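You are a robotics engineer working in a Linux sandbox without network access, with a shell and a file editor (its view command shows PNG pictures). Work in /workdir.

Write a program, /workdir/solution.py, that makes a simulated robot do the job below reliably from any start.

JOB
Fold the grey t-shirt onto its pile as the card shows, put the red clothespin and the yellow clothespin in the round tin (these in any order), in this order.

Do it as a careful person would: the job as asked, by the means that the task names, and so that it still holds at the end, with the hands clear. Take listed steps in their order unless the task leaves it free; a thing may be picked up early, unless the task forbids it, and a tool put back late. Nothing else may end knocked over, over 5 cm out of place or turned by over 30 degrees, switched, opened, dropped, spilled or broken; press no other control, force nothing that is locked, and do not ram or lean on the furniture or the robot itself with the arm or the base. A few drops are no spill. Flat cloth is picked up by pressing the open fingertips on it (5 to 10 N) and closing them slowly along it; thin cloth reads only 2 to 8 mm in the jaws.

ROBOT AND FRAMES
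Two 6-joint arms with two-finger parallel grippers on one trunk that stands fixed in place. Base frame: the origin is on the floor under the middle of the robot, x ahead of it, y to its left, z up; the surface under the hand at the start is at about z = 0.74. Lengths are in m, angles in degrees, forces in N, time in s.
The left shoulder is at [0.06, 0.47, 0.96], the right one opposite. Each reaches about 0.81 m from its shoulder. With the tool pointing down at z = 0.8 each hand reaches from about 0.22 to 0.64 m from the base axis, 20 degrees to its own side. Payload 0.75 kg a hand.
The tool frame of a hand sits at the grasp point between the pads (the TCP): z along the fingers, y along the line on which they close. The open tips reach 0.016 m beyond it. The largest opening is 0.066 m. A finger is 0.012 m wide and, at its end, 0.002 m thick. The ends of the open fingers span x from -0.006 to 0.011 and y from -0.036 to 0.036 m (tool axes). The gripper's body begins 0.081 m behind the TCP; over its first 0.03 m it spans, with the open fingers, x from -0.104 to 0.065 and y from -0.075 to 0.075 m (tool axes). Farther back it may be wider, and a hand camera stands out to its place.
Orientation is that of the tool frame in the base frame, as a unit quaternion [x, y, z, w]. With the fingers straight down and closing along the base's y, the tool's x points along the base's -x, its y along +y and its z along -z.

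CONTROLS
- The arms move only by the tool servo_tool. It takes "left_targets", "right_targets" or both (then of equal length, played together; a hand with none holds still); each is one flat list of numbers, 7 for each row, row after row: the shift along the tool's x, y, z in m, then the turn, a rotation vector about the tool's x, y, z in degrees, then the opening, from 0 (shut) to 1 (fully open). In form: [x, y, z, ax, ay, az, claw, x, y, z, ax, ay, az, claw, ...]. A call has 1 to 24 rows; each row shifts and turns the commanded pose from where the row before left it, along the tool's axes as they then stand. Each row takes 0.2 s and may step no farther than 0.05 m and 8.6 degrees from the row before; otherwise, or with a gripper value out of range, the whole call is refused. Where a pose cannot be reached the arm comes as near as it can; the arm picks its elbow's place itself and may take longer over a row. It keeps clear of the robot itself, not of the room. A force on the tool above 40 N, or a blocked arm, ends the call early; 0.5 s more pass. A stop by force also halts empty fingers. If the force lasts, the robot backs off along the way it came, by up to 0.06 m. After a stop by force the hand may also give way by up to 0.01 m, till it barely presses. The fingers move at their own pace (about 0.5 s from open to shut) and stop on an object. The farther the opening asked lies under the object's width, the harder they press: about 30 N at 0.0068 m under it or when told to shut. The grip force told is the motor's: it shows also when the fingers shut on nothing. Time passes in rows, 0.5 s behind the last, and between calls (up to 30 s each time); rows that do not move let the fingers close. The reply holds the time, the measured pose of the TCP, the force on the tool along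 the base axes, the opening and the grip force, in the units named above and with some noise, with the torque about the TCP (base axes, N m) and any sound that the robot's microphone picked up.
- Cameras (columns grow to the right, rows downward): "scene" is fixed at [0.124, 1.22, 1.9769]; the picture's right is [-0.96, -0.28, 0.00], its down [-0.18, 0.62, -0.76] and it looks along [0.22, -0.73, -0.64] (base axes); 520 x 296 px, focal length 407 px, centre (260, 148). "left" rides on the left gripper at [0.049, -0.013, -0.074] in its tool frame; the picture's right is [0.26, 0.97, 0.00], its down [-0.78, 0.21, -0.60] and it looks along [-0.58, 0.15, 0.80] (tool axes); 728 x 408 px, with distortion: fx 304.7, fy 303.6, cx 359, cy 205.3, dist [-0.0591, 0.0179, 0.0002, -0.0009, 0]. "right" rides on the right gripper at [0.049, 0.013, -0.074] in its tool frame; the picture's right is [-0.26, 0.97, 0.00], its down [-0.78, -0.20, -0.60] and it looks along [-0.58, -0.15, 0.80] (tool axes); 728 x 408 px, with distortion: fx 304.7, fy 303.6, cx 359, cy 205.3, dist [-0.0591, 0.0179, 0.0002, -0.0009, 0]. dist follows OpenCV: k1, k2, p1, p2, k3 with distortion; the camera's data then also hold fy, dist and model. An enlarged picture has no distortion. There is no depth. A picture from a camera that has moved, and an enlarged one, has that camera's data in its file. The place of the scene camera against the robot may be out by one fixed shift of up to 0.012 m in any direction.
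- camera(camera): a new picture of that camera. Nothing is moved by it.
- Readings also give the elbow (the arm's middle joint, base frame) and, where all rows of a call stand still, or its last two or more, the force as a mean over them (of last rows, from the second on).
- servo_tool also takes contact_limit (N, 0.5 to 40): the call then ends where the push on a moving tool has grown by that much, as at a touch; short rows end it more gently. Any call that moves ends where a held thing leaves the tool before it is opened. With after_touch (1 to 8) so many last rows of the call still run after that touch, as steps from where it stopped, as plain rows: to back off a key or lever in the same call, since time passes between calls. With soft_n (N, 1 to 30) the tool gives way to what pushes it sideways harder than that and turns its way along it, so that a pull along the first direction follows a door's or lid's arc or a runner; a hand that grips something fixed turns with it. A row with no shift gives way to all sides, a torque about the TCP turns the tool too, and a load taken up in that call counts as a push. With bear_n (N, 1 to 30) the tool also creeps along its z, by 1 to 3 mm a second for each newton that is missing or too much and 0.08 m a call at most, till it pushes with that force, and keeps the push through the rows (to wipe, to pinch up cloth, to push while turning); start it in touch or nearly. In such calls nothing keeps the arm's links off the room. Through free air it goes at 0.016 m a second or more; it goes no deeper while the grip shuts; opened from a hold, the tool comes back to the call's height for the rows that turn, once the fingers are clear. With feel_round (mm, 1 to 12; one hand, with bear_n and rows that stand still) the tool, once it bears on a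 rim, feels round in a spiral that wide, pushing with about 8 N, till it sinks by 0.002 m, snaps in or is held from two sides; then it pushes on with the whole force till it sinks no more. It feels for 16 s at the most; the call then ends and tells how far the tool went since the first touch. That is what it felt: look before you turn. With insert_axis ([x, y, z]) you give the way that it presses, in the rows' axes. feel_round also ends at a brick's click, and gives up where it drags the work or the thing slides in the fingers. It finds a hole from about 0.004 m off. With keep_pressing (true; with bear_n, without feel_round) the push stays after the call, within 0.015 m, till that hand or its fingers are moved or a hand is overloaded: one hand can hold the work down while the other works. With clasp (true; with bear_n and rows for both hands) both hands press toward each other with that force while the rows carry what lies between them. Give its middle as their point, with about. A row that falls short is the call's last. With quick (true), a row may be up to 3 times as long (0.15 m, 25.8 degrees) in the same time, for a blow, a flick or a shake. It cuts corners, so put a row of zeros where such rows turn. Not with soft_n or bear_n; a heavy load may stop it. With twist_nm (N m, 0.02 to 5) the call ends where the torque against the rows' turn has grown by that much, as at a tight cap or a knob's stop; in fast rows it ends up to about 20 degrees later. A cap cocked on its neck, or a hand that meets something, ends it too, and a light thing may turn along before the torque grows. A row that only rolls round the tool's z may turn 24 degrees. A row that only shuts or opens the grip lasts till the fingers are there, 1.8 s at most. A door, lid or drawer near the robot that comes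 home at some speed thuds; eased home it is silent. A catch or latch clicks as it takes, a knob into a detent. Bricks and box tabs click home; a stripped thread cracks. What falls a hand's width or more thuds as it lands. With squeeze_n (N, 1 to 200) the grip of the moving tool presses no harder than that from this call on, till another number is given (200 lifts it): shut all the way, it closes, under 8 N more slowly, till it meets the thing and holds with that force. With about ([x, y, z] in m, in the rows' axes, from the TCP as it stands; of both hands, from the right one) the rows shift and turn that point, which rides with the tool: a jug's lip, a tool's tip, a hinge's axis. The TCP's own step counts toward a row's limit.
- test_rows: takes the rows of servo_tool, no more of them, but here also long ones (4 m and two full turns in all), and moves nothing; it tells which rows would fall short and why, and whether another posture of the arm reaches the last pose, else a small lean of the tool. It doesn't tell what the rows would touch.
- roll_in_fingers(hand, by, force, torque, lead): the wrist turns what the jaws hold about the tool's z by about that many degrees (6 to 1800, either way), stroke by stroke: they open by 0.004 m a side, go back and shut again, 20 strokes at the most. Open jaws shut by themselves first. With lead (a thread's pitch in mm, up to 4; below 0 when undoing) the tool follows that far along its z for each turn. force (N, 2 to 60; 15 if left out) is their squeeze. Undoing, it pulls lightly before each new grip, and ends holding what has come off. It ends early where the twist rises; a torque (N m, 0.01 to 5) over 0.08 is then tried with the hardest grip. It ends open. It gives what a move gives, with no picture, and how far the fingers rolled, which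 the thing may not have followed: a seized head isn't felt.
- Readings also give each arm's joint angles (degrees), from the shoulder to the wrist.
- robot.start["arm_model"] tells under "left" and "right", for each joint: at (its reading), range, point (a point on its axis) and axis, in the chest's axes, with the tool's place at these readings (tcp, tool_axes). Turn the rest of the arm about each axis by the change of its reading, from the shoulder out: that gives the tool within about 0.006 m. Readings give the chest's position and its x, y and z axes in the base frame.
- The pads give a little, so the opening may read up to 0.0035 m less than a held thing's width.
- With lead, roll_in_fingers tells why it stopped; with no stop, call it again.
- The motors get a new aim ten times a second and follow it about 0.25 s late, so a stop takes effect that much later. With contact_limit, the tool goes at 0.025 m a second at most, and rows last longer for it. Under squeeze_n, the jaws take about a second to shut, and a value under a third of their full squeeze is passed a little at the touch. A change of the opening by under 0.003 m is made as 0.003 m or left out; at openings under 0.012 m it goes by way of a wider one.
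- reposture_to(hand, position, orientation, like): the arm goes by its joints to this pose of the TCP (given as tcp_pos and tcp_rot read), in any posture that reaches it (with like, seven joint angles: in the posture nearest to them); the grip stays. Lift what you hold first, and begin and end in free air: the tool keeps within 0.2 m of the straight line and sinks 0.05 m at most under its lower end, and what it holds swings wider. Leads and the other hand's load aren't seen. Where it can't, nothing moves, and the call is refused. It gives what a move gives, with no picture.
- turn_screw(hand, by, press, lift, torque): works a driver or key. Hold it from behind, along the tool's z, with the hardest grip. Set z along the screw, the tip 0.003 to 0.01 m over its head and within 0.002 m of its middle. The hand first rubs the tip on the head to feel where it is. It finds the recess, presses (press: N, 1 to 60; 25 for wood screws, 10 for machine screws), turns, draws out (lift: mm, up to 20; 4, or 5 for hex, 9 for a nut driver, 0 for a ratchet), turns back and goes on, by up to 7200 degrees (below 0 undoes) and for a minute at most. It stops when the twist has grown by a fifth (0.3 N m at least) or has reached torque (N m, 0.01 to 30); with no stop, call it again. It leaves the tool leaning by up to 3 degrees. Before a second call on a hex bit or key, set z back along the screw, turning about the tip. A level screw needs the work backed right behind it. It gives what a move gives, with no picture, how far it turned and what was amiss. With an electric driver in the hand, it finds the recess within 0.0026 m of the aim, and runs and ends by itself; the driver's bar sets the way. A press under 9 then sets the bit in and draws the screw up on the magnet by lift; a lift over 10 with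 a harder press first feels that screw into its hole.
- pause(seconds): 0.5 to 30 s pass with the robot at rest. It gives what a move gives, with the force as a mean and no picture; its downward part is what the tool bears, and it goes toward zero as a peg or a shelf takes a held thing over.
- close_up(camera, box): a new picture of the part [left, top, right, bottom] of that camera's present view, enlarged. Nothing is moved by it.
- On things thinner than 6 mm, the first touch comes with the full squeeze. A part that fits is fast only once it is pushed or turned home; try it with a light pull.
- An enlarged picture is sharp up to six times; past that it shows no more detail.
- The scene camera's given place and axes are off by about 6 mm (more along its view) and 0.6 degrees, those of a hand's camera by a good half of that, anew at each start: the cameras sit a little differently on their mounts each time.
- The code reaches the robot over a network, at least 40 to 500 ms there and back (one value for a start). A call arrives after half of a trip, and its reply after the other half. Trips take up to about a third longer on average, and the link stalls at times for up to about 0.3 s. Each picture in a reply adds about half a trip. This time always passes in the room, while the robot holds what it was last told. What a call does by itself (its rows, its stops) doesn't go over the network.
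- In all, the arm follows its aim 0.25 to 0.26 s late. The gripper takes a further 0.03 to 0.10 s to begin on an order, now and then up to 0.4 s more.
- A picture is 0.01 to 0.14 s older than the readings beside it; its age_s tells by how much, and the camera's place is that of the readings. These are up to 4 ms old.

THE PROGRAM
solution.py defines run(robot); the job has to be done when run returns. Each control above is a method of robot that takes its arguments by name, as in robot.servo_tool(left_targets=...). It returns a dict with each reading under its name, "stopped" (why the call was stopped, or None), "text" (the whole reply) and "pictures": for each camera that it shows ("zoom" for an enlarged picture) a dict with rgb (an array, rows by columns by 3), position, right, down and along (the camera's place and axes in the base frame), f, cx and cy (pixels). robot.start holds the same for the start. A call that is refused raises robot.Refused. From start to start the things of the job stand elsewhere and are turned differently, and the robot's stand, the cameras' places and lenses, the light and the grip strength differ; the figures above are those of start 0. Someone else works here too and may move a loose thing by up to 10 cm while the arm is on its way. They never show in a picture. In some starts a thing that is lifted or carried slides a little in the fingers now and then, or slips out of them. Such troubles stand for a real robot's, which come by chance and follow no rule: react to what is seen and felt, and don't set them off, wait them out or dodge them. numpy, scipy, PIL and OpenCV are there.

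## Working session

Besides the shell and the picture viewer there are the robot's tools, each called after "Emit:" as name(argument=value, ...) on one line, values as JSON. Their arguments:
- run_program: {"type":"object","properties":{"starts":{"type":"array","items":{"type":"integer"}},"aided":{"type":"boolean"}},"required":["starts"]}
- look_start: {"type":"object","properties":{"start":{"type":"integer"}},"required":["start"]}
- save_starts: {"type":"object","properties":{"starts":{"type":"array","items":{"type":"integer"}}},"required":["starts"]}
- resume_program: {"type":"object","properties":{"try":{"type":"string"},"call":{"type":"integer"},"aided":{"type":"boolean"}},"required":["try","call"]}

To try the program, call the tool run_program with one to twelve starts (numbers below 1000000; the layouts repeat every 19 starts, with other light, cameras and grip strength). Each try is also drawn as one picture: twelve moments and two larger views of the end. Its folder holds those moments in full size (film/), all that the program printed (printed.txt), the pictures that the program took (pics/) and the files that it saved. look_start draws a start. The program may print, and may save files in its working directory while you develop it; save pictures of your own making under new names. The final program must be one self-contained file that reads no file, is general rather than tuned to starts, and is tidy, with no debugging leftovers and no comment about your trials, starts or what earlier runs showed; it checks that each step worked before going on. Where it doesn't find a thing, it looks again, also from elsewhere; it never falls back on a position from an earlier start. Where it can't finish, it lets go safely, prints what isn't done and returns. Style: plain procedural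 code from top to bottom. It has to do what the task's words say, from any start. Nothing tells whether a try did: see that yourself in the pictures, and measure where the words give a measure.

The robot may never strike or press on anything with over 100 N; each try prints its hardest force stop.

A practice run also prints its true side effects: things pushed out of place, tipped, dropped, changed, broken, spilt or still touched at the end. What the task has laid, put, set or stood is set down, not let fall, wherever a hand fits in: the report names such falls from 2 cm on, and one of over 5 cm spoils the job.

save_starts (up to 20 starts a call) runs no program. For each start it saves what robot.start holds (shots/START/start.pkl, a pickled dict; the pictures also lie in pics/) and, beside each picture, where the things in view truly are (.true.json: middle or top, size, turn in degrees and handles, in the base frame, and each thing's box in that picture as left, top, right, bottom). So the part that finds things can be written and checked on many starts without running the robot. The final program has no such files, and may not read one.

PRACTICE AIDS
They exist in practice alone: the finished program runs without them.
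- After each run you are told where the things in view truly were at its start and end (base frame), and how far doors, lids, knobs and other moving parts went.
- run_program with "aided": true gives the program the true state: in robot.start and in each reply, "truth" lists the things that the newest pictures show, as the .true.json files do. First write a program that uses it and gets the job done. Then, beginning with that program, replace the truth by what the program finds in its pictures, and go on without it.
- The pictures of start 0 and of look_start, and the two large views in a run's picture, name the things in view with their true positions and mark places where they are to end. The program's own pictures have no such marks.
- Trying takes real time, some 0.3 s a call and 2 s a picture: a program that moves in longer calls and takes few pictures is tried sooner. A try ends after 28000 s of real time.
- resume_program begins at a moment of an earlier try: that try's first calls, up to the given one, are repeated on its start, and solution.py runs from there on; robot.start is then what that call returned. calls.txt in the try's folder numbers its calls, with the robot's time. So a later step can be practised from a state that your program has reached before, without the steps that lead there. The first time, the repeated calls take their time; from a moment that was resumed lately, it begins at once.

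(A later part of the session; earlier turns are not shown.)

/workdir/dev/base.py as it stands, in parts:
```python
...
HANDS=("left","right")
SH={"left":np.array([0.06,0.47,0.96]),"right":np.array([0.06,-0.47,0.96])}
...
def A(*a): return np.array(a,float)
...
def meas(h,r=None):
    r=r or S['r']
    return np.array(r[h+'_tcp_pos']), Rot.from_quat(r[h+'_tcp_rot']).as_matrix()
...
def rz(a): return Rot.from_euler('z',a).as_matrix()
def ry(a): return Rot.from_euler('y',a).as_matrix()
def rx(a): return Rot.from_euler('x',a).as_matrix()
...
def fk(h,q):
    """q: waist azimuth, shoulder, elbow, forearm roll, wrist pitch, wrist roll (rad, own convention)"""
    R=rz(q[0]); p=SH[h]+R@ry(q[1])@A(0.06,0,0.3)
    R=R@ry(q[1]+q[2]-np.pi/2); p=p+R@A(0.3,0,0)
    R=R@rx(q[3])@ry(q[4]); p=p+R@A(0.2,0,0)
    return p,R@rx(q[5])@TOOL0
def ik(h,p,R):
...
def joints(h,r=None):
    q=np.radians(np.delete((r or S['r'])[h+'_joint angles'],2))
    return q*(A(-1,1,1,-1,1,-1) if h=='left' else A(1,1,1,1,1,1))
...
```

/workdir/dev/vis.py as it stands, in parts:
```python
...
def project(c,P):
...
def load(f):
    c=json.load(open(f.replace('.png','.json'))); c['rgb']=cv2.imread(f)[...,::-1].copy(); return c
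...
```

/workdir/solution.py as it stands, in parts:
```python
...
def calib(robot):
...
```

View /workdir/v/a.png

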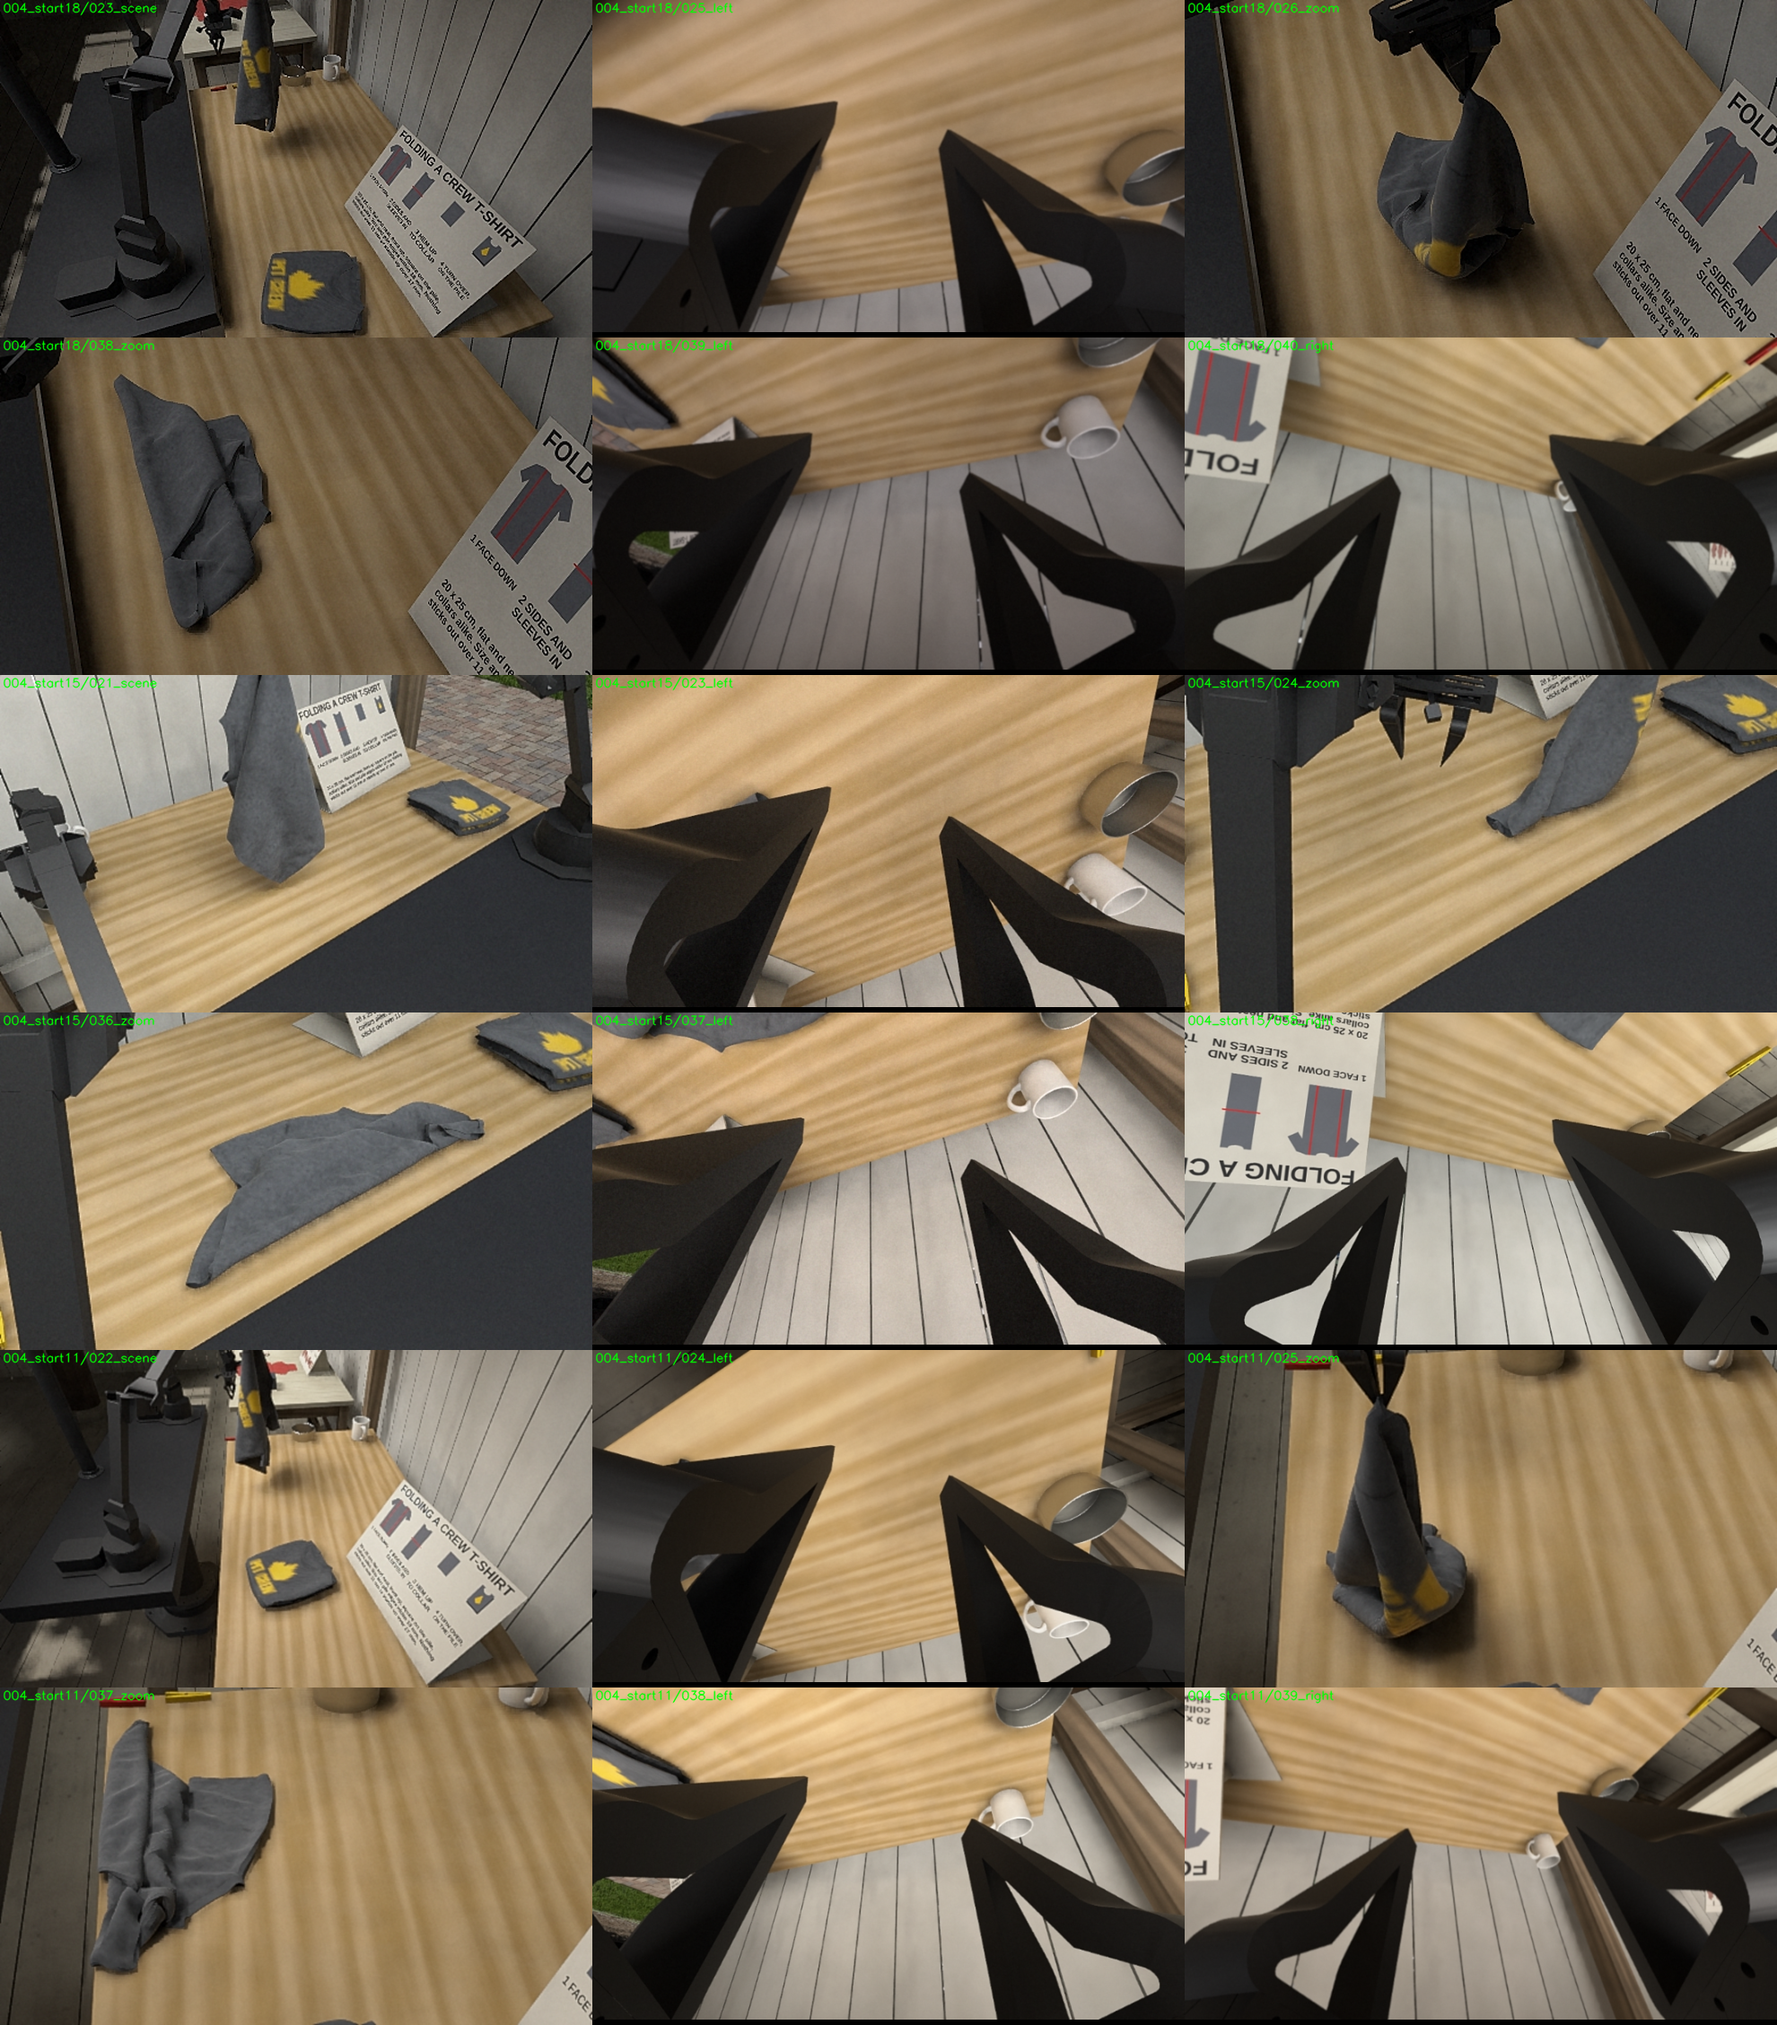

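```bash
cd /workdir
cat > dev/cal1.py <<'EOF'
import sys; sys.path.insert(0,'/workdir/dev')
from base import *
from scipy.optimize import least_squares
def blobs(rgb,name):
    im=rgb.astype(np.float32)+4; r,g,b=im[...,0],im[...,1],im[...,2]
    m=((r>2.2*g)&(r>45)) if name[0]=='r' else ((g>2.6*b)&(g>0.66*r)&(r>60))
    return m
obs={}
for k in (1,4,8,13):
    data=pickle.load(open(f'/workdir/runs/004_start{k}/calib.pkl','rb'))
    for h,c,r,tr in data:
        pts=[]
        for t in tr:
            if 'clothespin' in t['name']:
                l,tp,rt,bt=t['box']
                if l<3 or tp<3 or rt>725 or bt>405: continue
                m=blobs(c['rgb'],t['name']); ys,xs=np.nonzero(m[max(0,tp-3):bt+3,max(0,l-3):rt+3])
                if len(xs)<10: continue
                xs=xs+max(0,l-3); ys=ys+max(0,tp-3)
                if np.ptp(xs)<0.8*(rt-l)-3 or np.ptp(ys)<0.8*(bt-tp)-3: continue
                pts.append((np.array(t['centre']),A((l+rt)/2,(tp+bt)/2),A(xs.mean()+.5,ys.mean()+.5),t))
        obs.setdefault((k,h),[]).append(({a:b for a,b in c.items() if a!='rgb'},joints(h,r),meas(h,r),pts))
pickle.dump(obs,open('/workdir/dev/obs.pkl','wb'))
for key in [(1,'left'),(4,'right')]:
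    print(key)
    for c,q,(p,R),pts in obs[key]:
        print(np.degrees(q).round(0),[( (uv-project(c,P)).round(0).tolist(),(uv2-uv).round(0).tolist(),round(np.linalg.norm(P-c['position']),2)) for P,uv,uv2,t in pts], (R.T@(c['position']-p)*1000).round(1))
EOF
python3 dev/cal1.py
python3 -c "
import cv2,numpy as np
im=cv2.imread('runs/002_start3/pics/001_zoom.png')
src=np.float32([[626,13],[1075,233],[807,580],[479,271]])/2
H=cv2.getPerspectiveTransform(src,np.float32([[0,0],[1400,0],[1400,1050],[0,1050]]))
cv2.imwrite('v/a.png',cv2.warpPerspective(im,H,(1400,700),flags=cv2.INTER_CUBIC))"
```

```text
Traceback (most recent call last):
  File "/workdir/dev/cal1.py", line 15, in <module>
    l,tp,rt,bt=t['box']
               ~^^^^^^^
KeyError: 'box'
```

View /workdir/v/a.png

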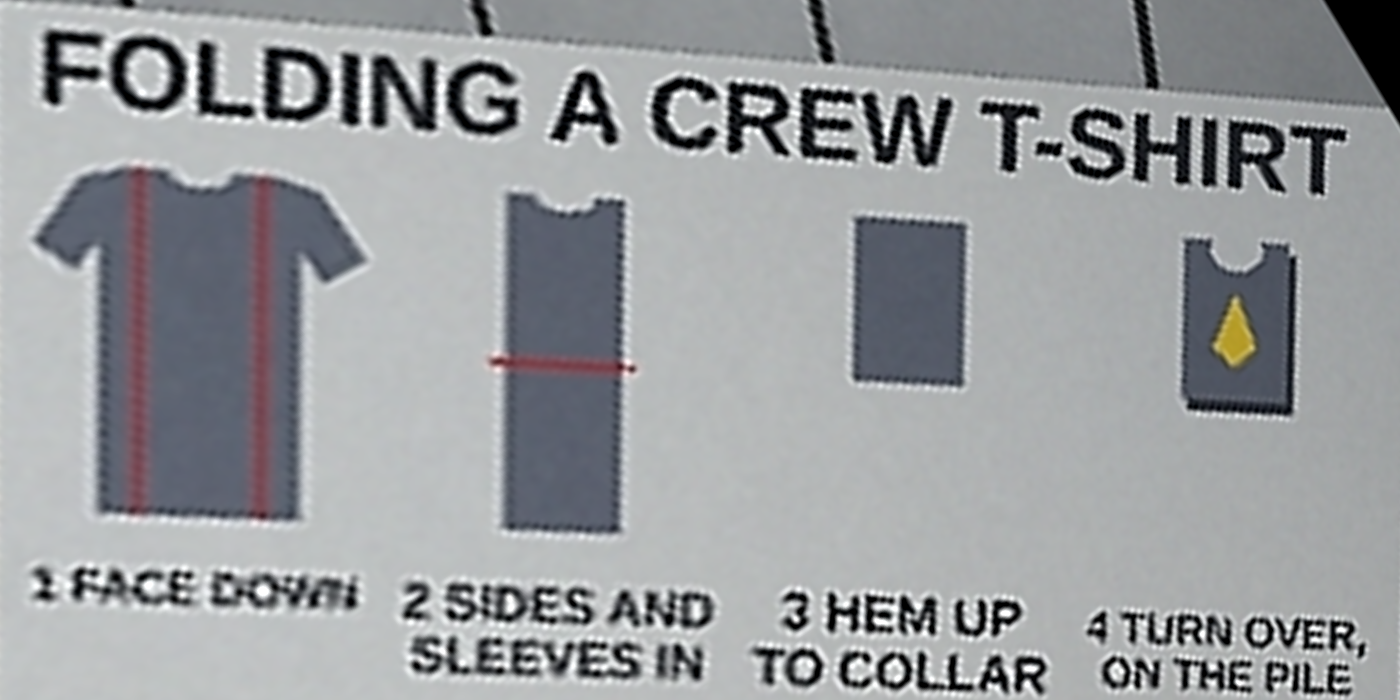

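```bash
cd /workdir; cat > dev/cal1.py <<'EOF'
import sys; sys.path.insert(0,'/workdir/dev')
from base import *
def blobs(rgb,name):
    im=cv2.GaussianBlur(rgb,(0,0),0.7).astype(np.float32)+4; r,g,b=im[...,0],im[...,1],im[...,2]
    m=((r>2.0*g)&(r>45)) if name[0]=='r' else ((g>2.3*b)&(g>0.66*r)&(r>60))
    return m
obs={}
for k in (1,4,8,13):
    data=pickle.load(open(f'/workdir/runs/004_start{k}/calib.pkl','rb'))
    tr0=json.load(open(f'/workdir/shots/{k}/pics/000_scene.true.json'))['things']
    for h,c,r,tr in data:
        pts=[]
        for t in tr0:
            if 'clothespin' in t['name']:
                P=np.array(t['centre']); u=Rot.from_euler('z',t['yaw'],degrees=True).apply([.036,0,0])
                e=project(c,[P-u,P+u,P]); L=np.linalg.norm(e[0]-e[1])
                m=cv2.morphologyEx(blobs(c['rgb'],t['name']).astype(np.uint8),cv2.MORPH_CLOSE,np.ones((7,7)))
                n,lab,st,ce=cv2.connectedComponentsWithStats(m)
                for i in range(1,n):
                    l,tp,w,hh,a=st[i]
                    if a<40 or np.linalg.norm(ce[i]-e[2])>60 or l<2 or tp<2 or l+w>726: continue
                    (cx,cy),(a1,a2),_=cv2.minAreaRect(np.argwhere(lab==i)[:,::-1].astype(np.float32))
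                    if 0.93*L<max(a1,a2)<1.25*L: pts.append((P,A(cx+.5,cy+.5),ce[i]+.5,t))
        obs.setdefault((k,h),[]).append(({a:b for a,b in c.items() if a!='rgb'},joints(h,r),meas(h,r),pts))
pickle.dump(obs,open('/workdir/dev/obs.pkl','wb'))
for key in [(1,'left'),(4,'right')]:
    print(key)
    for c,q,(p,R),pts in obs[key]:
        print(np.degrees(q).round(0),[( (uv-project(c,P)).round(0).tolist(),round(float(np.linalg.norm(P-c['position'])),2)) for P,uv,uv2,t in pts], (R.T@(c['position']-p)*1000).round(1))
EOF
python3 dev/cal1.py
```

```text
(1, 'left')
[-42.  19. 104.  -4.  44.  83.] [([-3.0, -12.0], 0.23)] [ 48.9 -12.1 -74.4]
[-14.   9. 129. -43.  52. 121.] [([-8.0, -14.0], 0.32), ([-8.0, -12.0], 0.27)] [ 48.3 -12.7 -74.2]
[-40.  -0. 110.  -8.  63. -13.] [([16.0, -0.0], 0.34)] [ 48.2 -13.5 -74.9]
[-48.  -1.  95.   6.  80.  72.] [([8.0, -15.0], 0.41), ([8.0, -16.0], 0.39)] [ 49.4 -12.2 -74.4]
[-38.   5. 124. -12.  35.  57.] [([5.0, -13.0], 0.27)] [ 48.3 -12.4 -74.7]
[-40.   3. 116. -20.  58.  74.] [([7.0, -17.0], 0.3)] [ 48.6 -12.5 -74.6]
[-37.  -4. 130. -23.  40. 103.] [([-3.0, -13.0], 0.3), ([-3.0, -11.0], 0.26)] [ 48.9 -12.2 -74.7]
[-17.  -5. 131. -38.  42. 111.] [([-7.0, -12.0], 0.35), ([-9.0, -13.0], 0.31)] [ 48.4 -12.4 -74.4]
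[-66.  17. 107.  44.  65. -53.] [] [ 48.1 -12.4 -74.3]
[-35. -13. 104.  -7.  88.  13.] [([17.0, -5.0], 0.47), ([17.0, -5.0], 0.42)] [ 48.9 -13.3 -74.5]
[-56.  28.  67.   6.  83.  62.] [] [ 49.3 -12.5 -74.6]
[-60.   9. 108.  11.  62. -70.] [([7.0, 9.0], 0.28)] [ 48.4 -13.3 -74.8]
[-50.   7.  68.   8. 102.  51.] [([11.0, -11.0], 0.48), ([13.0, -12.0], 0.47)] [ 48.9 -12.  -74.5]
[-16.  -1. 120. -34.  66. 110.] [([-7.0, -17.0], 0.37), ([-6.0, -16.0], 0.33)] [ 48.4 -12.4 -74.4]
[-61.  27.  86.   0.  62. -49.] [([9.0, 5.0], 0.25)] [ 48.5 -13.4 -74.8]
[-47. -16. 109.  -4.  67.  57.] [([9.0, -15.0], 0.43)] [ 48.9 -12.  -74.4]
[-58.  30.  84.  28.  64. -11.] [] [ 48.6 -12.4 -74.2]
[-21.  30.  94. -52.  46. 107.] [] [ 48.3 -12.2 -74.2]
[ -7.  23. 103. -49.  72.  49.] [] [ 48.4 -14.1 -74.2]
[-40.  16.  45.  16. 104.  63.] [([12.0, -8.0], 0.55)] [ 49.  -12.2 -74.3]
[-25.  21.  80. -15.  70.  68.] [([4.0, -19.0], 0.36)] [ 48.6 -12.4 -74.6]
[-32.  15. 108. -46.  67. -20.] [([15.0, -3.0], 0.28), ([18.0, -4.0], 0.26)] [ 48.9 -14.1 -74.5]
(4, 'right')
[ 48.  43.  64.  28.  57. -24.] [([-1.0, 10.0], 0.24)] [ 48.2  12.9 -73.6]
[ 47.   5.  72.  10. 103. -18.] [([-3.0, 21.0], 0.49)] [ 48.5  13.  -73.8]
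[ 74.  38.  76. -36.  61.  88.] [([34.0, 0.0], 0.29)] [ 48.6  12.8 -73.9]
[ 74.  40.  69. -26.  62.  -7.] [([14.0, 36.0], 0.24)] [ 48.4  12.9 -73.6]
[ 40.  23.  43.  25. 106. -17.] [] [ 48.4  12.8 -73.6]
[ 60. -16. 117. -19.  43.  12.] [([10.0, 26.0], 0.48)] [ 48.1  13.  -73.6]
[ 44.  -4.  65.   2. 115.   4.] [] [ 48.1  13.2 -73.9]
[ 64.  28.  90. -24.  47.  84.] [([30.0, -3.0], 0.25)] [ 48.6  13.3 -73.8]
[ 45.  -2.  91.   0.  92. -74.] [([-13.0, 5.0], 0.56), ([-18.0, 8.0], 0.44)] [ 48.5  12.8 -73.9]
[ 51.  16. 102.  11.  33.  37.] [([23.0, 11.0], 0.27)] [ 48.6  13.2 -73.7]
[ 42.   4.  61. -11. 105. -76.] [] [ 48.1  12.6 -74.1]
[44. 44. 42. 32. 75. 66.] [([24.0, 13.0], 0.36)] [ 48.5  13.1 -73.7]
[ 59.   9.  85.  -8.  78. -66.] [([-11.0, 13.0], 0.45), ([-20.0, 18.0], 0.38)] [ 48.3  12.5 -74.1]
[10. 16. 81. 44. 78. 40.] [] [ 48.5  13.2 -73.8]
[ 20. -18. 113.  27.  67. -52.] [([-16.0, 3.0], 0.59), ([-15.0, 8.0], 0.45)] [ 48.5  12.8 -73.9]
[ 44.  46.  60.  36.  78. -42.] [([-7.0, 4.0], 0.27)] [ 48.6  12.7 -73.6]
[ 32.   5.  69.  -2. 107. -19.] [] [ 48.   13.1 -74.1]
[49.  6. 78.  3. 87. 69.] [([21.0, 15.0], 0.44)] [ 48.5  12.7 -73.7]
[ 36.  35.  78.  48.  57. -92.] [([-7.0, -15.0], 0.32)] [ 48.5  13.1 -73.7]
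[ 65.  35.  74. -16.  41. -10.] [] [ 48.5  12.7 -73.6]
[ 71.  28.  81. -19.  58.  12.] [([18.0, 28.0], 0.29)] [ 48.1  13.1 -73.8]
[ 64.  17.  61. -27.  69. -57.] [] [ 48.5  12.4 -73.9]
```

```bash
cd /workdir; cat > dev/cal2.py <<'EOF'
import sys; sys.path.insert(0,'/workdir/dev')
from base import *
from scipy.optimize import least_squares
obs=pickle.load(open('/workdir/dev/obs.pkl','rb'))
def frames(h,q):
    ax=[];pt=[]
    R=rz(q[0]); ax.append(A(0,0,1)); pt.append(SH[h]); ax.append(R[:,1]); pt.append(SH[h])
    p=SH[h]+R@ry(q[1])@A(0.06,0,0.3); ax.append(R[:,1]); pt.append(p); e=p
    R=R@ry(q[1]+q[2]-np.pi/2); p=p+R@A(0.3,0,0); ax.append(R[:,0]); pt.append(p)
    R=R@rx(q[3]); ax.append(R[:,1]); pt.append(p); R=R@ry(q[4]); ax.append(R[:,0]); pt.append(p)
    ms=[(0.8,(SH[h]+e)/2+0.3*(e-SH[h])/2,1),(0.75,(e+p)/2,2),(0.8,p+0.09*R[:,0],4)]
    tq=np.zeros(6)
    for m,c,j in ms:
        for i in range(j+1): tq[i]+=np.cross(c-pt[i],A(0,0,-9.81*m))@ax[i]
    return np.array(ax),np.array(pt),tq
def corr(h,c,q,x,mode):
    ax,pt,tq=frames(h,q)
    dq=np.radians(x[:6]+x[12:18]*tq+x[18:24]*np.tanh(tq/0.1))
    pos=np.array(c['position']); M=np.array([c['right'],c['down'],c['along']]).T
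    p,R=fk(h,q); p2,R2=fk(h,q+dq)
    D=R2@R.T; pos=p2+D@(pos-p); M=D@M
    M=M@Rot.from_rotvec(x[6:9],degrees=True).as_matrix(); pos=pos+M@x[9:12]/1000
    return dict(c,position=pos,right=M[:,0],down=M[:,1],along=M[:,2]),p2-p
for name,sig in (('off',[2]*6+[.3]*3+[2]*3+[1e-4]*12),('off+flex',[2]*6+[.3]*3+[2]*3+[1]*6+[1e-4]*6),('off+flex+play',[2]*6+[.3]*3+[2]*3+[1]*6+[1]*6)):
  print(name); sig=np.array(sig)
  for (k,h),ob in obs.items():
    def res(x):
        out=[]
        for c,q,_,pts in ob:
            if pts:
                c2,_=corr(h,c,q,x,0)
                for P,uv,_,_ in pts: out+=list(uv-project(c2,P+A(0,0,0.001)))
        return np.array(out)
    s=least_squares(lambda x:np.r_[res(x*sig),x],np.zeros(24),loss='soft_l1',f_scale=1.5); x=s.x*sig; r=res(x)
    e=np.array([corr(h,c,q,x,0)[1] for c,q,_,_ in ob])*1000
    print(k,h,len(r)//2,'med %.1f rms %.1f'%(np.median(abs(r)),r.std()),x[:6].round(1),x[6:12].round(1),x[12:18].round(2)[1:5],x[18:].round(1)[1:5],'tcp',e.mean(0).round(0),e.std(0).round(0))
EOF
python3 dev/cal2.py
```

```text
off
1 left 25 med 0.9 rms 1.3 [ 0.5 -0.4  0.4 -2.5 -0.6  1.8] [ 0.  -0.2 -0.1 -0.6  3.3 -0.1] [-0.  0.  0.  0.] [-0.  0.  0.  0.] tcp [-0. -2.  2.] [3. 2. 2.]
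1 right 28 med 0.6 rms 1.0 [-2.2 -1.   0.3  6.1  1.9 -1.2] [-0.  -0.5 -0.3 -1.6  0.6 -1.6] [ 0. -0.  0. -0.] [-0.  0.  0. -0.] tcp [-1. -4. 12.] [5. 4. 7.]
4 left 15 med 0.7 rms 1.0 [-0.1  0.1  0.3  0.9 -0.4 -5. ] [-0.2 -0.1 -0.1 -2.2 -1.1  5.9] [ 0.  0. -0. -0.] [-0.  0. -0. -0.] tcp [ 1.  1. -3.] [1. 1. 1.]
4 right 18 med 0.6 rms 1.5 [-1.9  0.6 -1.6  2.8  4.1 -1.1] [ 0.9 -0.4 -0.2 -0.6 -0.4  0.5] [-0.  0. -0.  0.] [ 0. -0. -0.  0.] tcp [  2. -10.   3.] [6. 3. 5.]
8 left 16 med 0.9 rms 2.0 [ 0.3 -0.6  0.7 -3.7 -1.9  0. ] [ 0.1  0.  -0.   2.9  5.5  5.7] [ 0.  0.  0. -0.] [ 0.  0.  0. -0.] tcp [-3. -7.  2.] [3. 3. 3.]
8 right 25 med 0.6 rms 0.9 [-0.   0.1 -0.9  0.8  1.8 -0.1] [ 0.3 -0.3 -0.3  1.3  1.6 -6.9] [-0.  0.  0.  0.] [-0. -0.  0.  0.] tcp [-3. -1.  4.] [1. 2. 1.]
13 left 22 med 0.8 rms 1.6 [-1.2  0.3 -0.6  2.4  0.2 -3. ] [-0.3 -0.1 -0.1 -0.  -3.1  5.4] [-0.  0. -0. -0.] [-0. -0.  0. -0.] tcp [-1. -4.  0.] [2. 2. 3.]
13 right 32 med 0.2 rms 0.5 [ 0.5  0.4 -0.5 -1.4 -0.2  1.1] [ 0.3 -0.1 -0.1  2.7  1.4  4.6] [ 0.  0. -0.  0.] [ 0. -0. -0.  0.] tcp [ 1.  2. -1.] [1. 1. 1.]
off+flex
1 left 25 med 0.8 rms 1.2 [ 0.6 -0.8  0.5 -2.5 -0.5  1.8] [-0.1 -0.   0.  -1.3  1.6  1.3] [-0.01 -0.02  0.95  0.57] [-0.  0. -0.  0.] tcp [-1. -1.  4.] [3. 1. 2.]
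1 right 28 med 0.5 rms 0.8 [-2.4 -2.   1.6  6.3  1.8 -1.4] [ 0.  -0.5 -0.3 -1.2  0.1 -0.6] [ 0.06 -0.24  0.75  0.06] [-0.  0.  0.  0.] tcp [-1. -6. 14.] [6. 4. 7.]
4 left 15 med 0.5 rms 0.9 [-0.1  0.3  0.1  0.9 -0.4 -5. ] [-0.1 -0.1 -0.1 -2.1  0.1  4.7] [ 0.01  0.02 -0.43 -0.78] [ 0. -0. -0. -0.] tcp [ 1.  0. -3.] [1. 1. 1.]
4 right 18 med 0.4 rms 1.3 [-1.8  0.8 -3.4  2.7  3.9 -0.9] [ 0.7 -0.3 -0.2 -1.   0.1 -0.2] [-0.    0.57 -0.86 -0.43] [-0. -0.  0.  0.] tcp [ 2. -9.  1.] [5. 3. 5.]
8 left 16 med 0.9 rms 1.8 [ 0.3 -1.3 -1.  -3.8 -2.3  0.1] [-0.1  0.1  0.   2.4  3.8  7.1] [ 0.01  0.73  0.22 -1.22] [ 0. -0. -0. -0.] tcp [-4. -5.  3.] [4. 3. 4.]
8 right 25 med 0.5 rms 0.8 [-0.1 -0.7 -0.7  0.8  1.8  0. ] [ 0.3 -0.3 -0.3  1.6  0.2 -5. ] [0.05 0.03 0.37 0.87] [-0. -0.  0.  0.] tcp [-4. -2.  6.] [2. 1. 1.]
13 left 22 med 0.7 rms 1.7 [-1.2  0.6 -0.9  2.4  0.2 -3. ] [-0.3 -0.1 -0.1 -0.1 -2.8  4.5] [-0.02  0.04 -0.17 -0.31] [-0. -0.  0. -0.] tcp [-0. -4. -0.] [2. 2. 3.]
13 right 32 med 0.3 rms 0.5 [ 0.5  0.5 -0.9 -1.4 -0.2  1.1] [ 0.2 -0.1 -0.1  2.7  1.7  4. ] [-0.01  0.08 -0.22 -0.01] [-0.  0. -0.  0.] tcp [ 1.  3. -1.] [2. 1. 1.]
off+flex+play
1 left 25 med 0.8 rms 1.1 [ 0.6 -0.3  0.3 -2.6 -0.3  1.8] [-0.2 -0.   0.1 -1.5  0.7  1.2] [-0.05 -0.07  2.26 -0.28] [-0.1  0.1 -0.3  0.2] tcp [-1. -2.  4.] [3. 1. 2.]
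1 right 28 med 0.5 rms 0.8 [-2.4 -1.7  1.3  6.3  1.8 -1.4] [ 0.  -0.5 -0.3 -1.2 -0.  -0.5] [ 0.07 -0.25  0.71  0.03] [-0.4  0.3  0.   0. ] tcp [-1. -6. 14.] [6. 4. 7.]
4 left 15 med 0.7 rms 0.9 [-0.1  0.3 -0.1  0.8 -0.3 -5.1] [-0.1 -0.  -0.  -2.4  0.6  3.7] [ 0.01  0.05 -0.41 -0.09] [ 0.1 -0.  -0.1 -0.3] tcp [ 1.  0. -4.] [2. 1. 1.]
4 right 18 med 0.4 rms 1.2 [-1.8  0.7 -2.6  2.7  4.  -1. ] [ 0.8 -0.3 -0.2 -0.9 -0.1 -0.3] [-0.    0.42 -1.78 -0.32] [ 0.2 -0.5  0.3  0.1] tcp [ 2. -9.  2.] [5. 3. 5.]
8 left 16 med 0.7 rms 1.6 [ 0.2 -1.  -1.3 -3.6 -2.4 -0.1] [-0.   0.1 -0.   2.7  4.6  6.1] [ 0.01  0.97 -0.17 -0.15] [-0.2 -0.3  0.  -0.5] tcp [-4. -6.  3.] [4. 3. 3.]
8 right 25 med 0.5 rms 0.8 [-0.  -0.5 -0.4  0.8  1.9  0.2] [ 0.3 -0.3 -0.3  1.5 -0.  -5. ] [ 0.03 -0.09 -0.07  0.59] [-0.1 -0.1  0.2  0.1] tcp [-4. -2.  7.] [2. 1. 1.]
13 left 22 med 0.7 rms 1.6 [-1.2  0.3 -0.6  2.4  0.2 -3. ] [-0.3 -0.1 -0.1 -0.2 -3.   5.1] [ 0.    0.03 -0.75  0.12] [ 0.1 -0.2  0.2 -0.1] tcp [-0. -4.  0.] [2. 2. 3.]
13 right 32 med 0.3 rms 0.5 [ 0.5  0.5 -0.7 -1.4 -0.2  1.1] [ 0.2 -0.1 -0.1  2.6  1.7  3.8] [-0.01  0.08 -0.14 -0.06] [ 0.1 -0.2 -0.   0. ] tcp [ 1.  3. -1.] [2. 1. 1.]
```

```bash
cd /workdir
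cat > dev/fr.py <<'EOF'
import sys; sys.path.insert(0,'/workdir/dev')
from base import *
def jac(h,q):
    p,R=fk(h,q); J=np.zeros((6,6))
    for j in range(6):
        d=np.zeros(6); d[j]=1e-5; p2,R2=fk(h,q+d); J[:3,j]=(p2-p)/1e-5; J[3:,j]=Rot.from_matrix(R2@R.T).as_rotvec()/1e-5
    return J
for k in (1,4,13,18,9):
  for h in HANDS:
    rows=[]
    for name,kk,r,c in pickle.load(open(f'/workdir/runs/004_start{k}/log.pkl','rb')):
        if name=='servo_tool' and h+'_targets' in kk:
            p,R,g=c[h]; qc=ik(h,p,R); qm=ik(h,*meas(h,r))
            if qc is None or qm is None: continue
            T=np.array(kk[h+'_targets']).reshape(-1,7); qs=[qc]
            for t in T[::-1]:
                R=R@Rot.from_rotvec(t[3:6],degrees=True).as_matrix().T; p=p-R@t[:3]; qs.append(ik(h,p,R))
            if any(q is None for q in qs): continue
            qs=np.degrees(qs[::-1]); 
            tau=jac(h,qm).T@np.r_[r[h+'_force'],r[h+'_wrist_torque']]
            rows.append(np.r_[np.degrees(qc-qm),tau,qs[-1]-qs[max(0,len(qs)-4)]])
    D=np.array(rows)
    print(k,h,len(D))
    Ks=[];fr=[];of=[];sd=[];kr=[]
    for j in range(6):
        a=np.polyfit(D[:,j],D[:,6+j],1); Ks.append(a[0]); kr.append(np.std(D[:,6+j]-np.polyval(a,D[:,j]))/abs(a[0]))
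        m=abs(D[:,12+j])>2; X=np.c_[np.sign(D[m,12+j]),np.ones(m.sum())]; b=np.linalg.lstsq(X,D[m,j],rcond=None)[0]; fr.append(b[0]); of.append(b[1]); sd.append(np.std(D[m,j]-X@b))
    print('  K Nm/deg',np.round(Ks,2),'resid deg',np.round(kr,2)); print('  lag deg',np.round(fr,2),'offs',np.round(of,2),'sd',np.round(sd,2))
    if k==4 and h=='right': print(D[:14][:,[0,12,1,13,2,14,3,15,4,16,5,17]].round(1))
EOF
python3 dev/fr.py
```

```text
1 left 24
  K Nm/deg [-0.48 -1.47 -3.6   0.15  0.27  0.01] resid deg [0.44 0.86 0.37 1.44 4.54 7.74]
  lag deg [-0.11  0.42  0.4   0.22  0.27  0.13] offs [-0.18  0.22 -0.21  0.26 -0.17 -0.16] sd [0.26 0.15 0.32 0.31 0.32 0.36]
1 right 24
  K Nm/deg [ 0.08 -1.56 -3.76  0.1   0.24  0.03] resid deg [7.15 1.06 0.48 2.9  7.53 0.97]
  lag deg [-0.11  0.57  0.41  0.29  0.26  0.11] offs [ 0.09 -0.11  0.06  0.17 -0.23  0.11] sd [0.16 0.19 0.43 0.39 0.3  0.36]
4 left 23
  K Nm/deg [ 0.54 -0.58 -2.56 -0.16  1.18 -0.04] resid deg [1.01 3.   0.68 1.57 1.29 1.32]
  lag deg [-0.2   0.42  0.47  0.    0.32 -0.1 ] offs [-0.21  0.33 -0.38  0.48  0.09 -0.1 ] sd [0.35 0.32 0.65 0.41 0.34 0.46]
4 right 24
  K Nm/deg [-0.53 -1.86 -1.87  0.08  0.28  0.06] resid deg [0.97 0.81 1.07 3.81 4.52 0.59]
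  lag deg [0.13 0.55 0.26 0.06 0.23 0.08] offs [-0.16 -0.38  0.29  0.45 -0.11 -0.2 ] sd [0.17 0.35 0.66 0.42 0.27 0.4 ]
[[ -0.1 -10.7  -0.4  -0.9   0.3   2.7  -0.3   0.1  -0.1  -2.   -0.  -10.7]
 [  0.1   0.    0.3   4.1   0.5   8.1   0.6   3.   -0.6 -10.9  -0.3  -6.2]
 [ -0.5  -0.4  -1.2  -6.8   0.3  -0.6   0.1  -3.5  -0.1  11.1  -0.4  -0.8]
 [  0.    0.   -0.3   6.1   1.1   7.2   0.2  -3.4  -0.4 -11.1   0.4   8.2]
 [  0.   -0.    0.3   5.   -0.    6.5   0.3  -1.3   0.1 -10.2   0.1  -2.3]
 [ -0.3 -10.9  -0.4   1.7   0.7 -12.1   0.5  14.1  -0.2  13.8  -0.2   3.8]
 [  0.2   9.4  -0.4  -8.2  -0.1  17.9   0.2 -22.4   0.3 -16.    0.2  22.8]
 [ -0.2  -5.7   0.8   7.9  -0.8 -20.1   0.5   4.5   0.3  24.2   0.4   0.8]
 [  0.3   1.8   0.5  11.4   0.1   4.3   0.4  -7.6  -0.3 -14.4  -0.2  15.5]
 [ -0.1  -1.5  -0.9  -1.6  -0.5  -1.3  -0.1  -1.5   0.1   6.2  -0.2 -16.7]
 [ -0.2   2.6   0.2   5.5   0.7   3.    1.5  -2.5  -0.7 -13.1  -1.5  17.6]
 [ -0.2  -0.7  -0.8  -0.8  -0.9  -5.3  -0.2  -4.5   0.4   5.   -0.3 -17.1]
 [  0.1   1.4  -0.5   0.8   1.6   4.1   0.6   2.   -0.7 -10.7  -0.1  12.5]
 [  0.    2.4  -1.2  -6.    0.5   8.1   0.5  -4.4  -0.2  -5.1  -0.3 -11.6]]
13 left 24
  K Nm/deg [-0.26 -0.35 -1.58  0.03  0.05 -0.02] resid deg [ 2.14  3.3   1.49  7.44 39.8   2.58]
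  lag deg [-0.09  0.53  0.43 -0.06  0.32  0.07] offs [-0.15 -0.14  0.05 -0.31  0.    0.16] sd [0.31 0.35 0.66 0.69 0.38 0.78]
13 right 22
  K Nm/deg [ 0.3  -0.07 -1.37  0.01  0.13 -0.03] resid deg [ 2.11 20.73  1.23 16.56 12.2   1.8 ]
  lag deg [-0.06  0.49  0.46 -0.13  0.26  0.15] offs [-0.02 -0.04 -0.27 -0.09  0.12  0.26] sd [0.22 0.43 0.68 0.68 0.37 0.66]
18 left 17
  K Nm/deg [-1.6  -0.23 -1.87 -0.19  0.7  -0.03] resid deg [ 0.17 14.16  1.75  1.29  4.07  1.66]
  lag deg [0.2  0.56 0.7  0.   0.38 0.18] offs [ 0.25 -0.14  0.23  0.   -0.26 -0.03] sd [0.3  0.5  0.75  nan 0.48 0.23]
18 right 10
  K Nm/deg [-0.85 -0.18 -0.05 -0.35 -0.87 -0.03] resid deg [ 0.23 11.41 74.21  0.51  3.78  0.78]
  lag deg [-0.1   0.46 -0.33  0.44 -0.05  0.27] offs [ 0.06 -0.63  0.89 -0.49 -0.4   0.32] sd [0.48 0.88 1.23 0.16 1.   0.57]
9 left 15
  K Nm/deg [-1.2  -2.1  -1.57 -0.37 -2.71  0.01] resid deg [0.28 1.37 2.35 0.89 0.99 5.1 ]
  lag deg [ 0.42  0.24  0.1   0.   -0.    0.39] offs [ 0.66  0.11  0.31  0.   -0.29  0.07] sd [0.48 0.42 0.62  nan 0.32 0.14]
9 right 10
  K Nm/deg [-1.11 -0.14 -0.5  -0.81 -0.66 -0.03] resid deg [ 0.33 15.96  8.2   0.33  5.52  1.89]
  lag deg [-0.19  0.62 -0.16  0.39  0.05  0.18] offs [-0.32 -0.8   0.75 -0.59 -0.32  0.2 ] sd [0.9  0.56 0.86 0.22 0.71 0.43]
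numpy/_core/_methods.py:222: RuntimeWarning: Degrees of freedom <= 0 for slice
  ret = _var(a, axis=axis, dtype=dtype, out=out, ddof=ddof,
numpy/_core/_methods.py:180: RuntimeWarning: invalid value encountered in divide
  arrmean = um.true_divide(arrmean, div, out=arrmean,
numpy/_core/_methods.py:214: RuntimeWarning: invalid value encountered in scalar divide
  ret = ret.dtype.type(ret / rcount)
```

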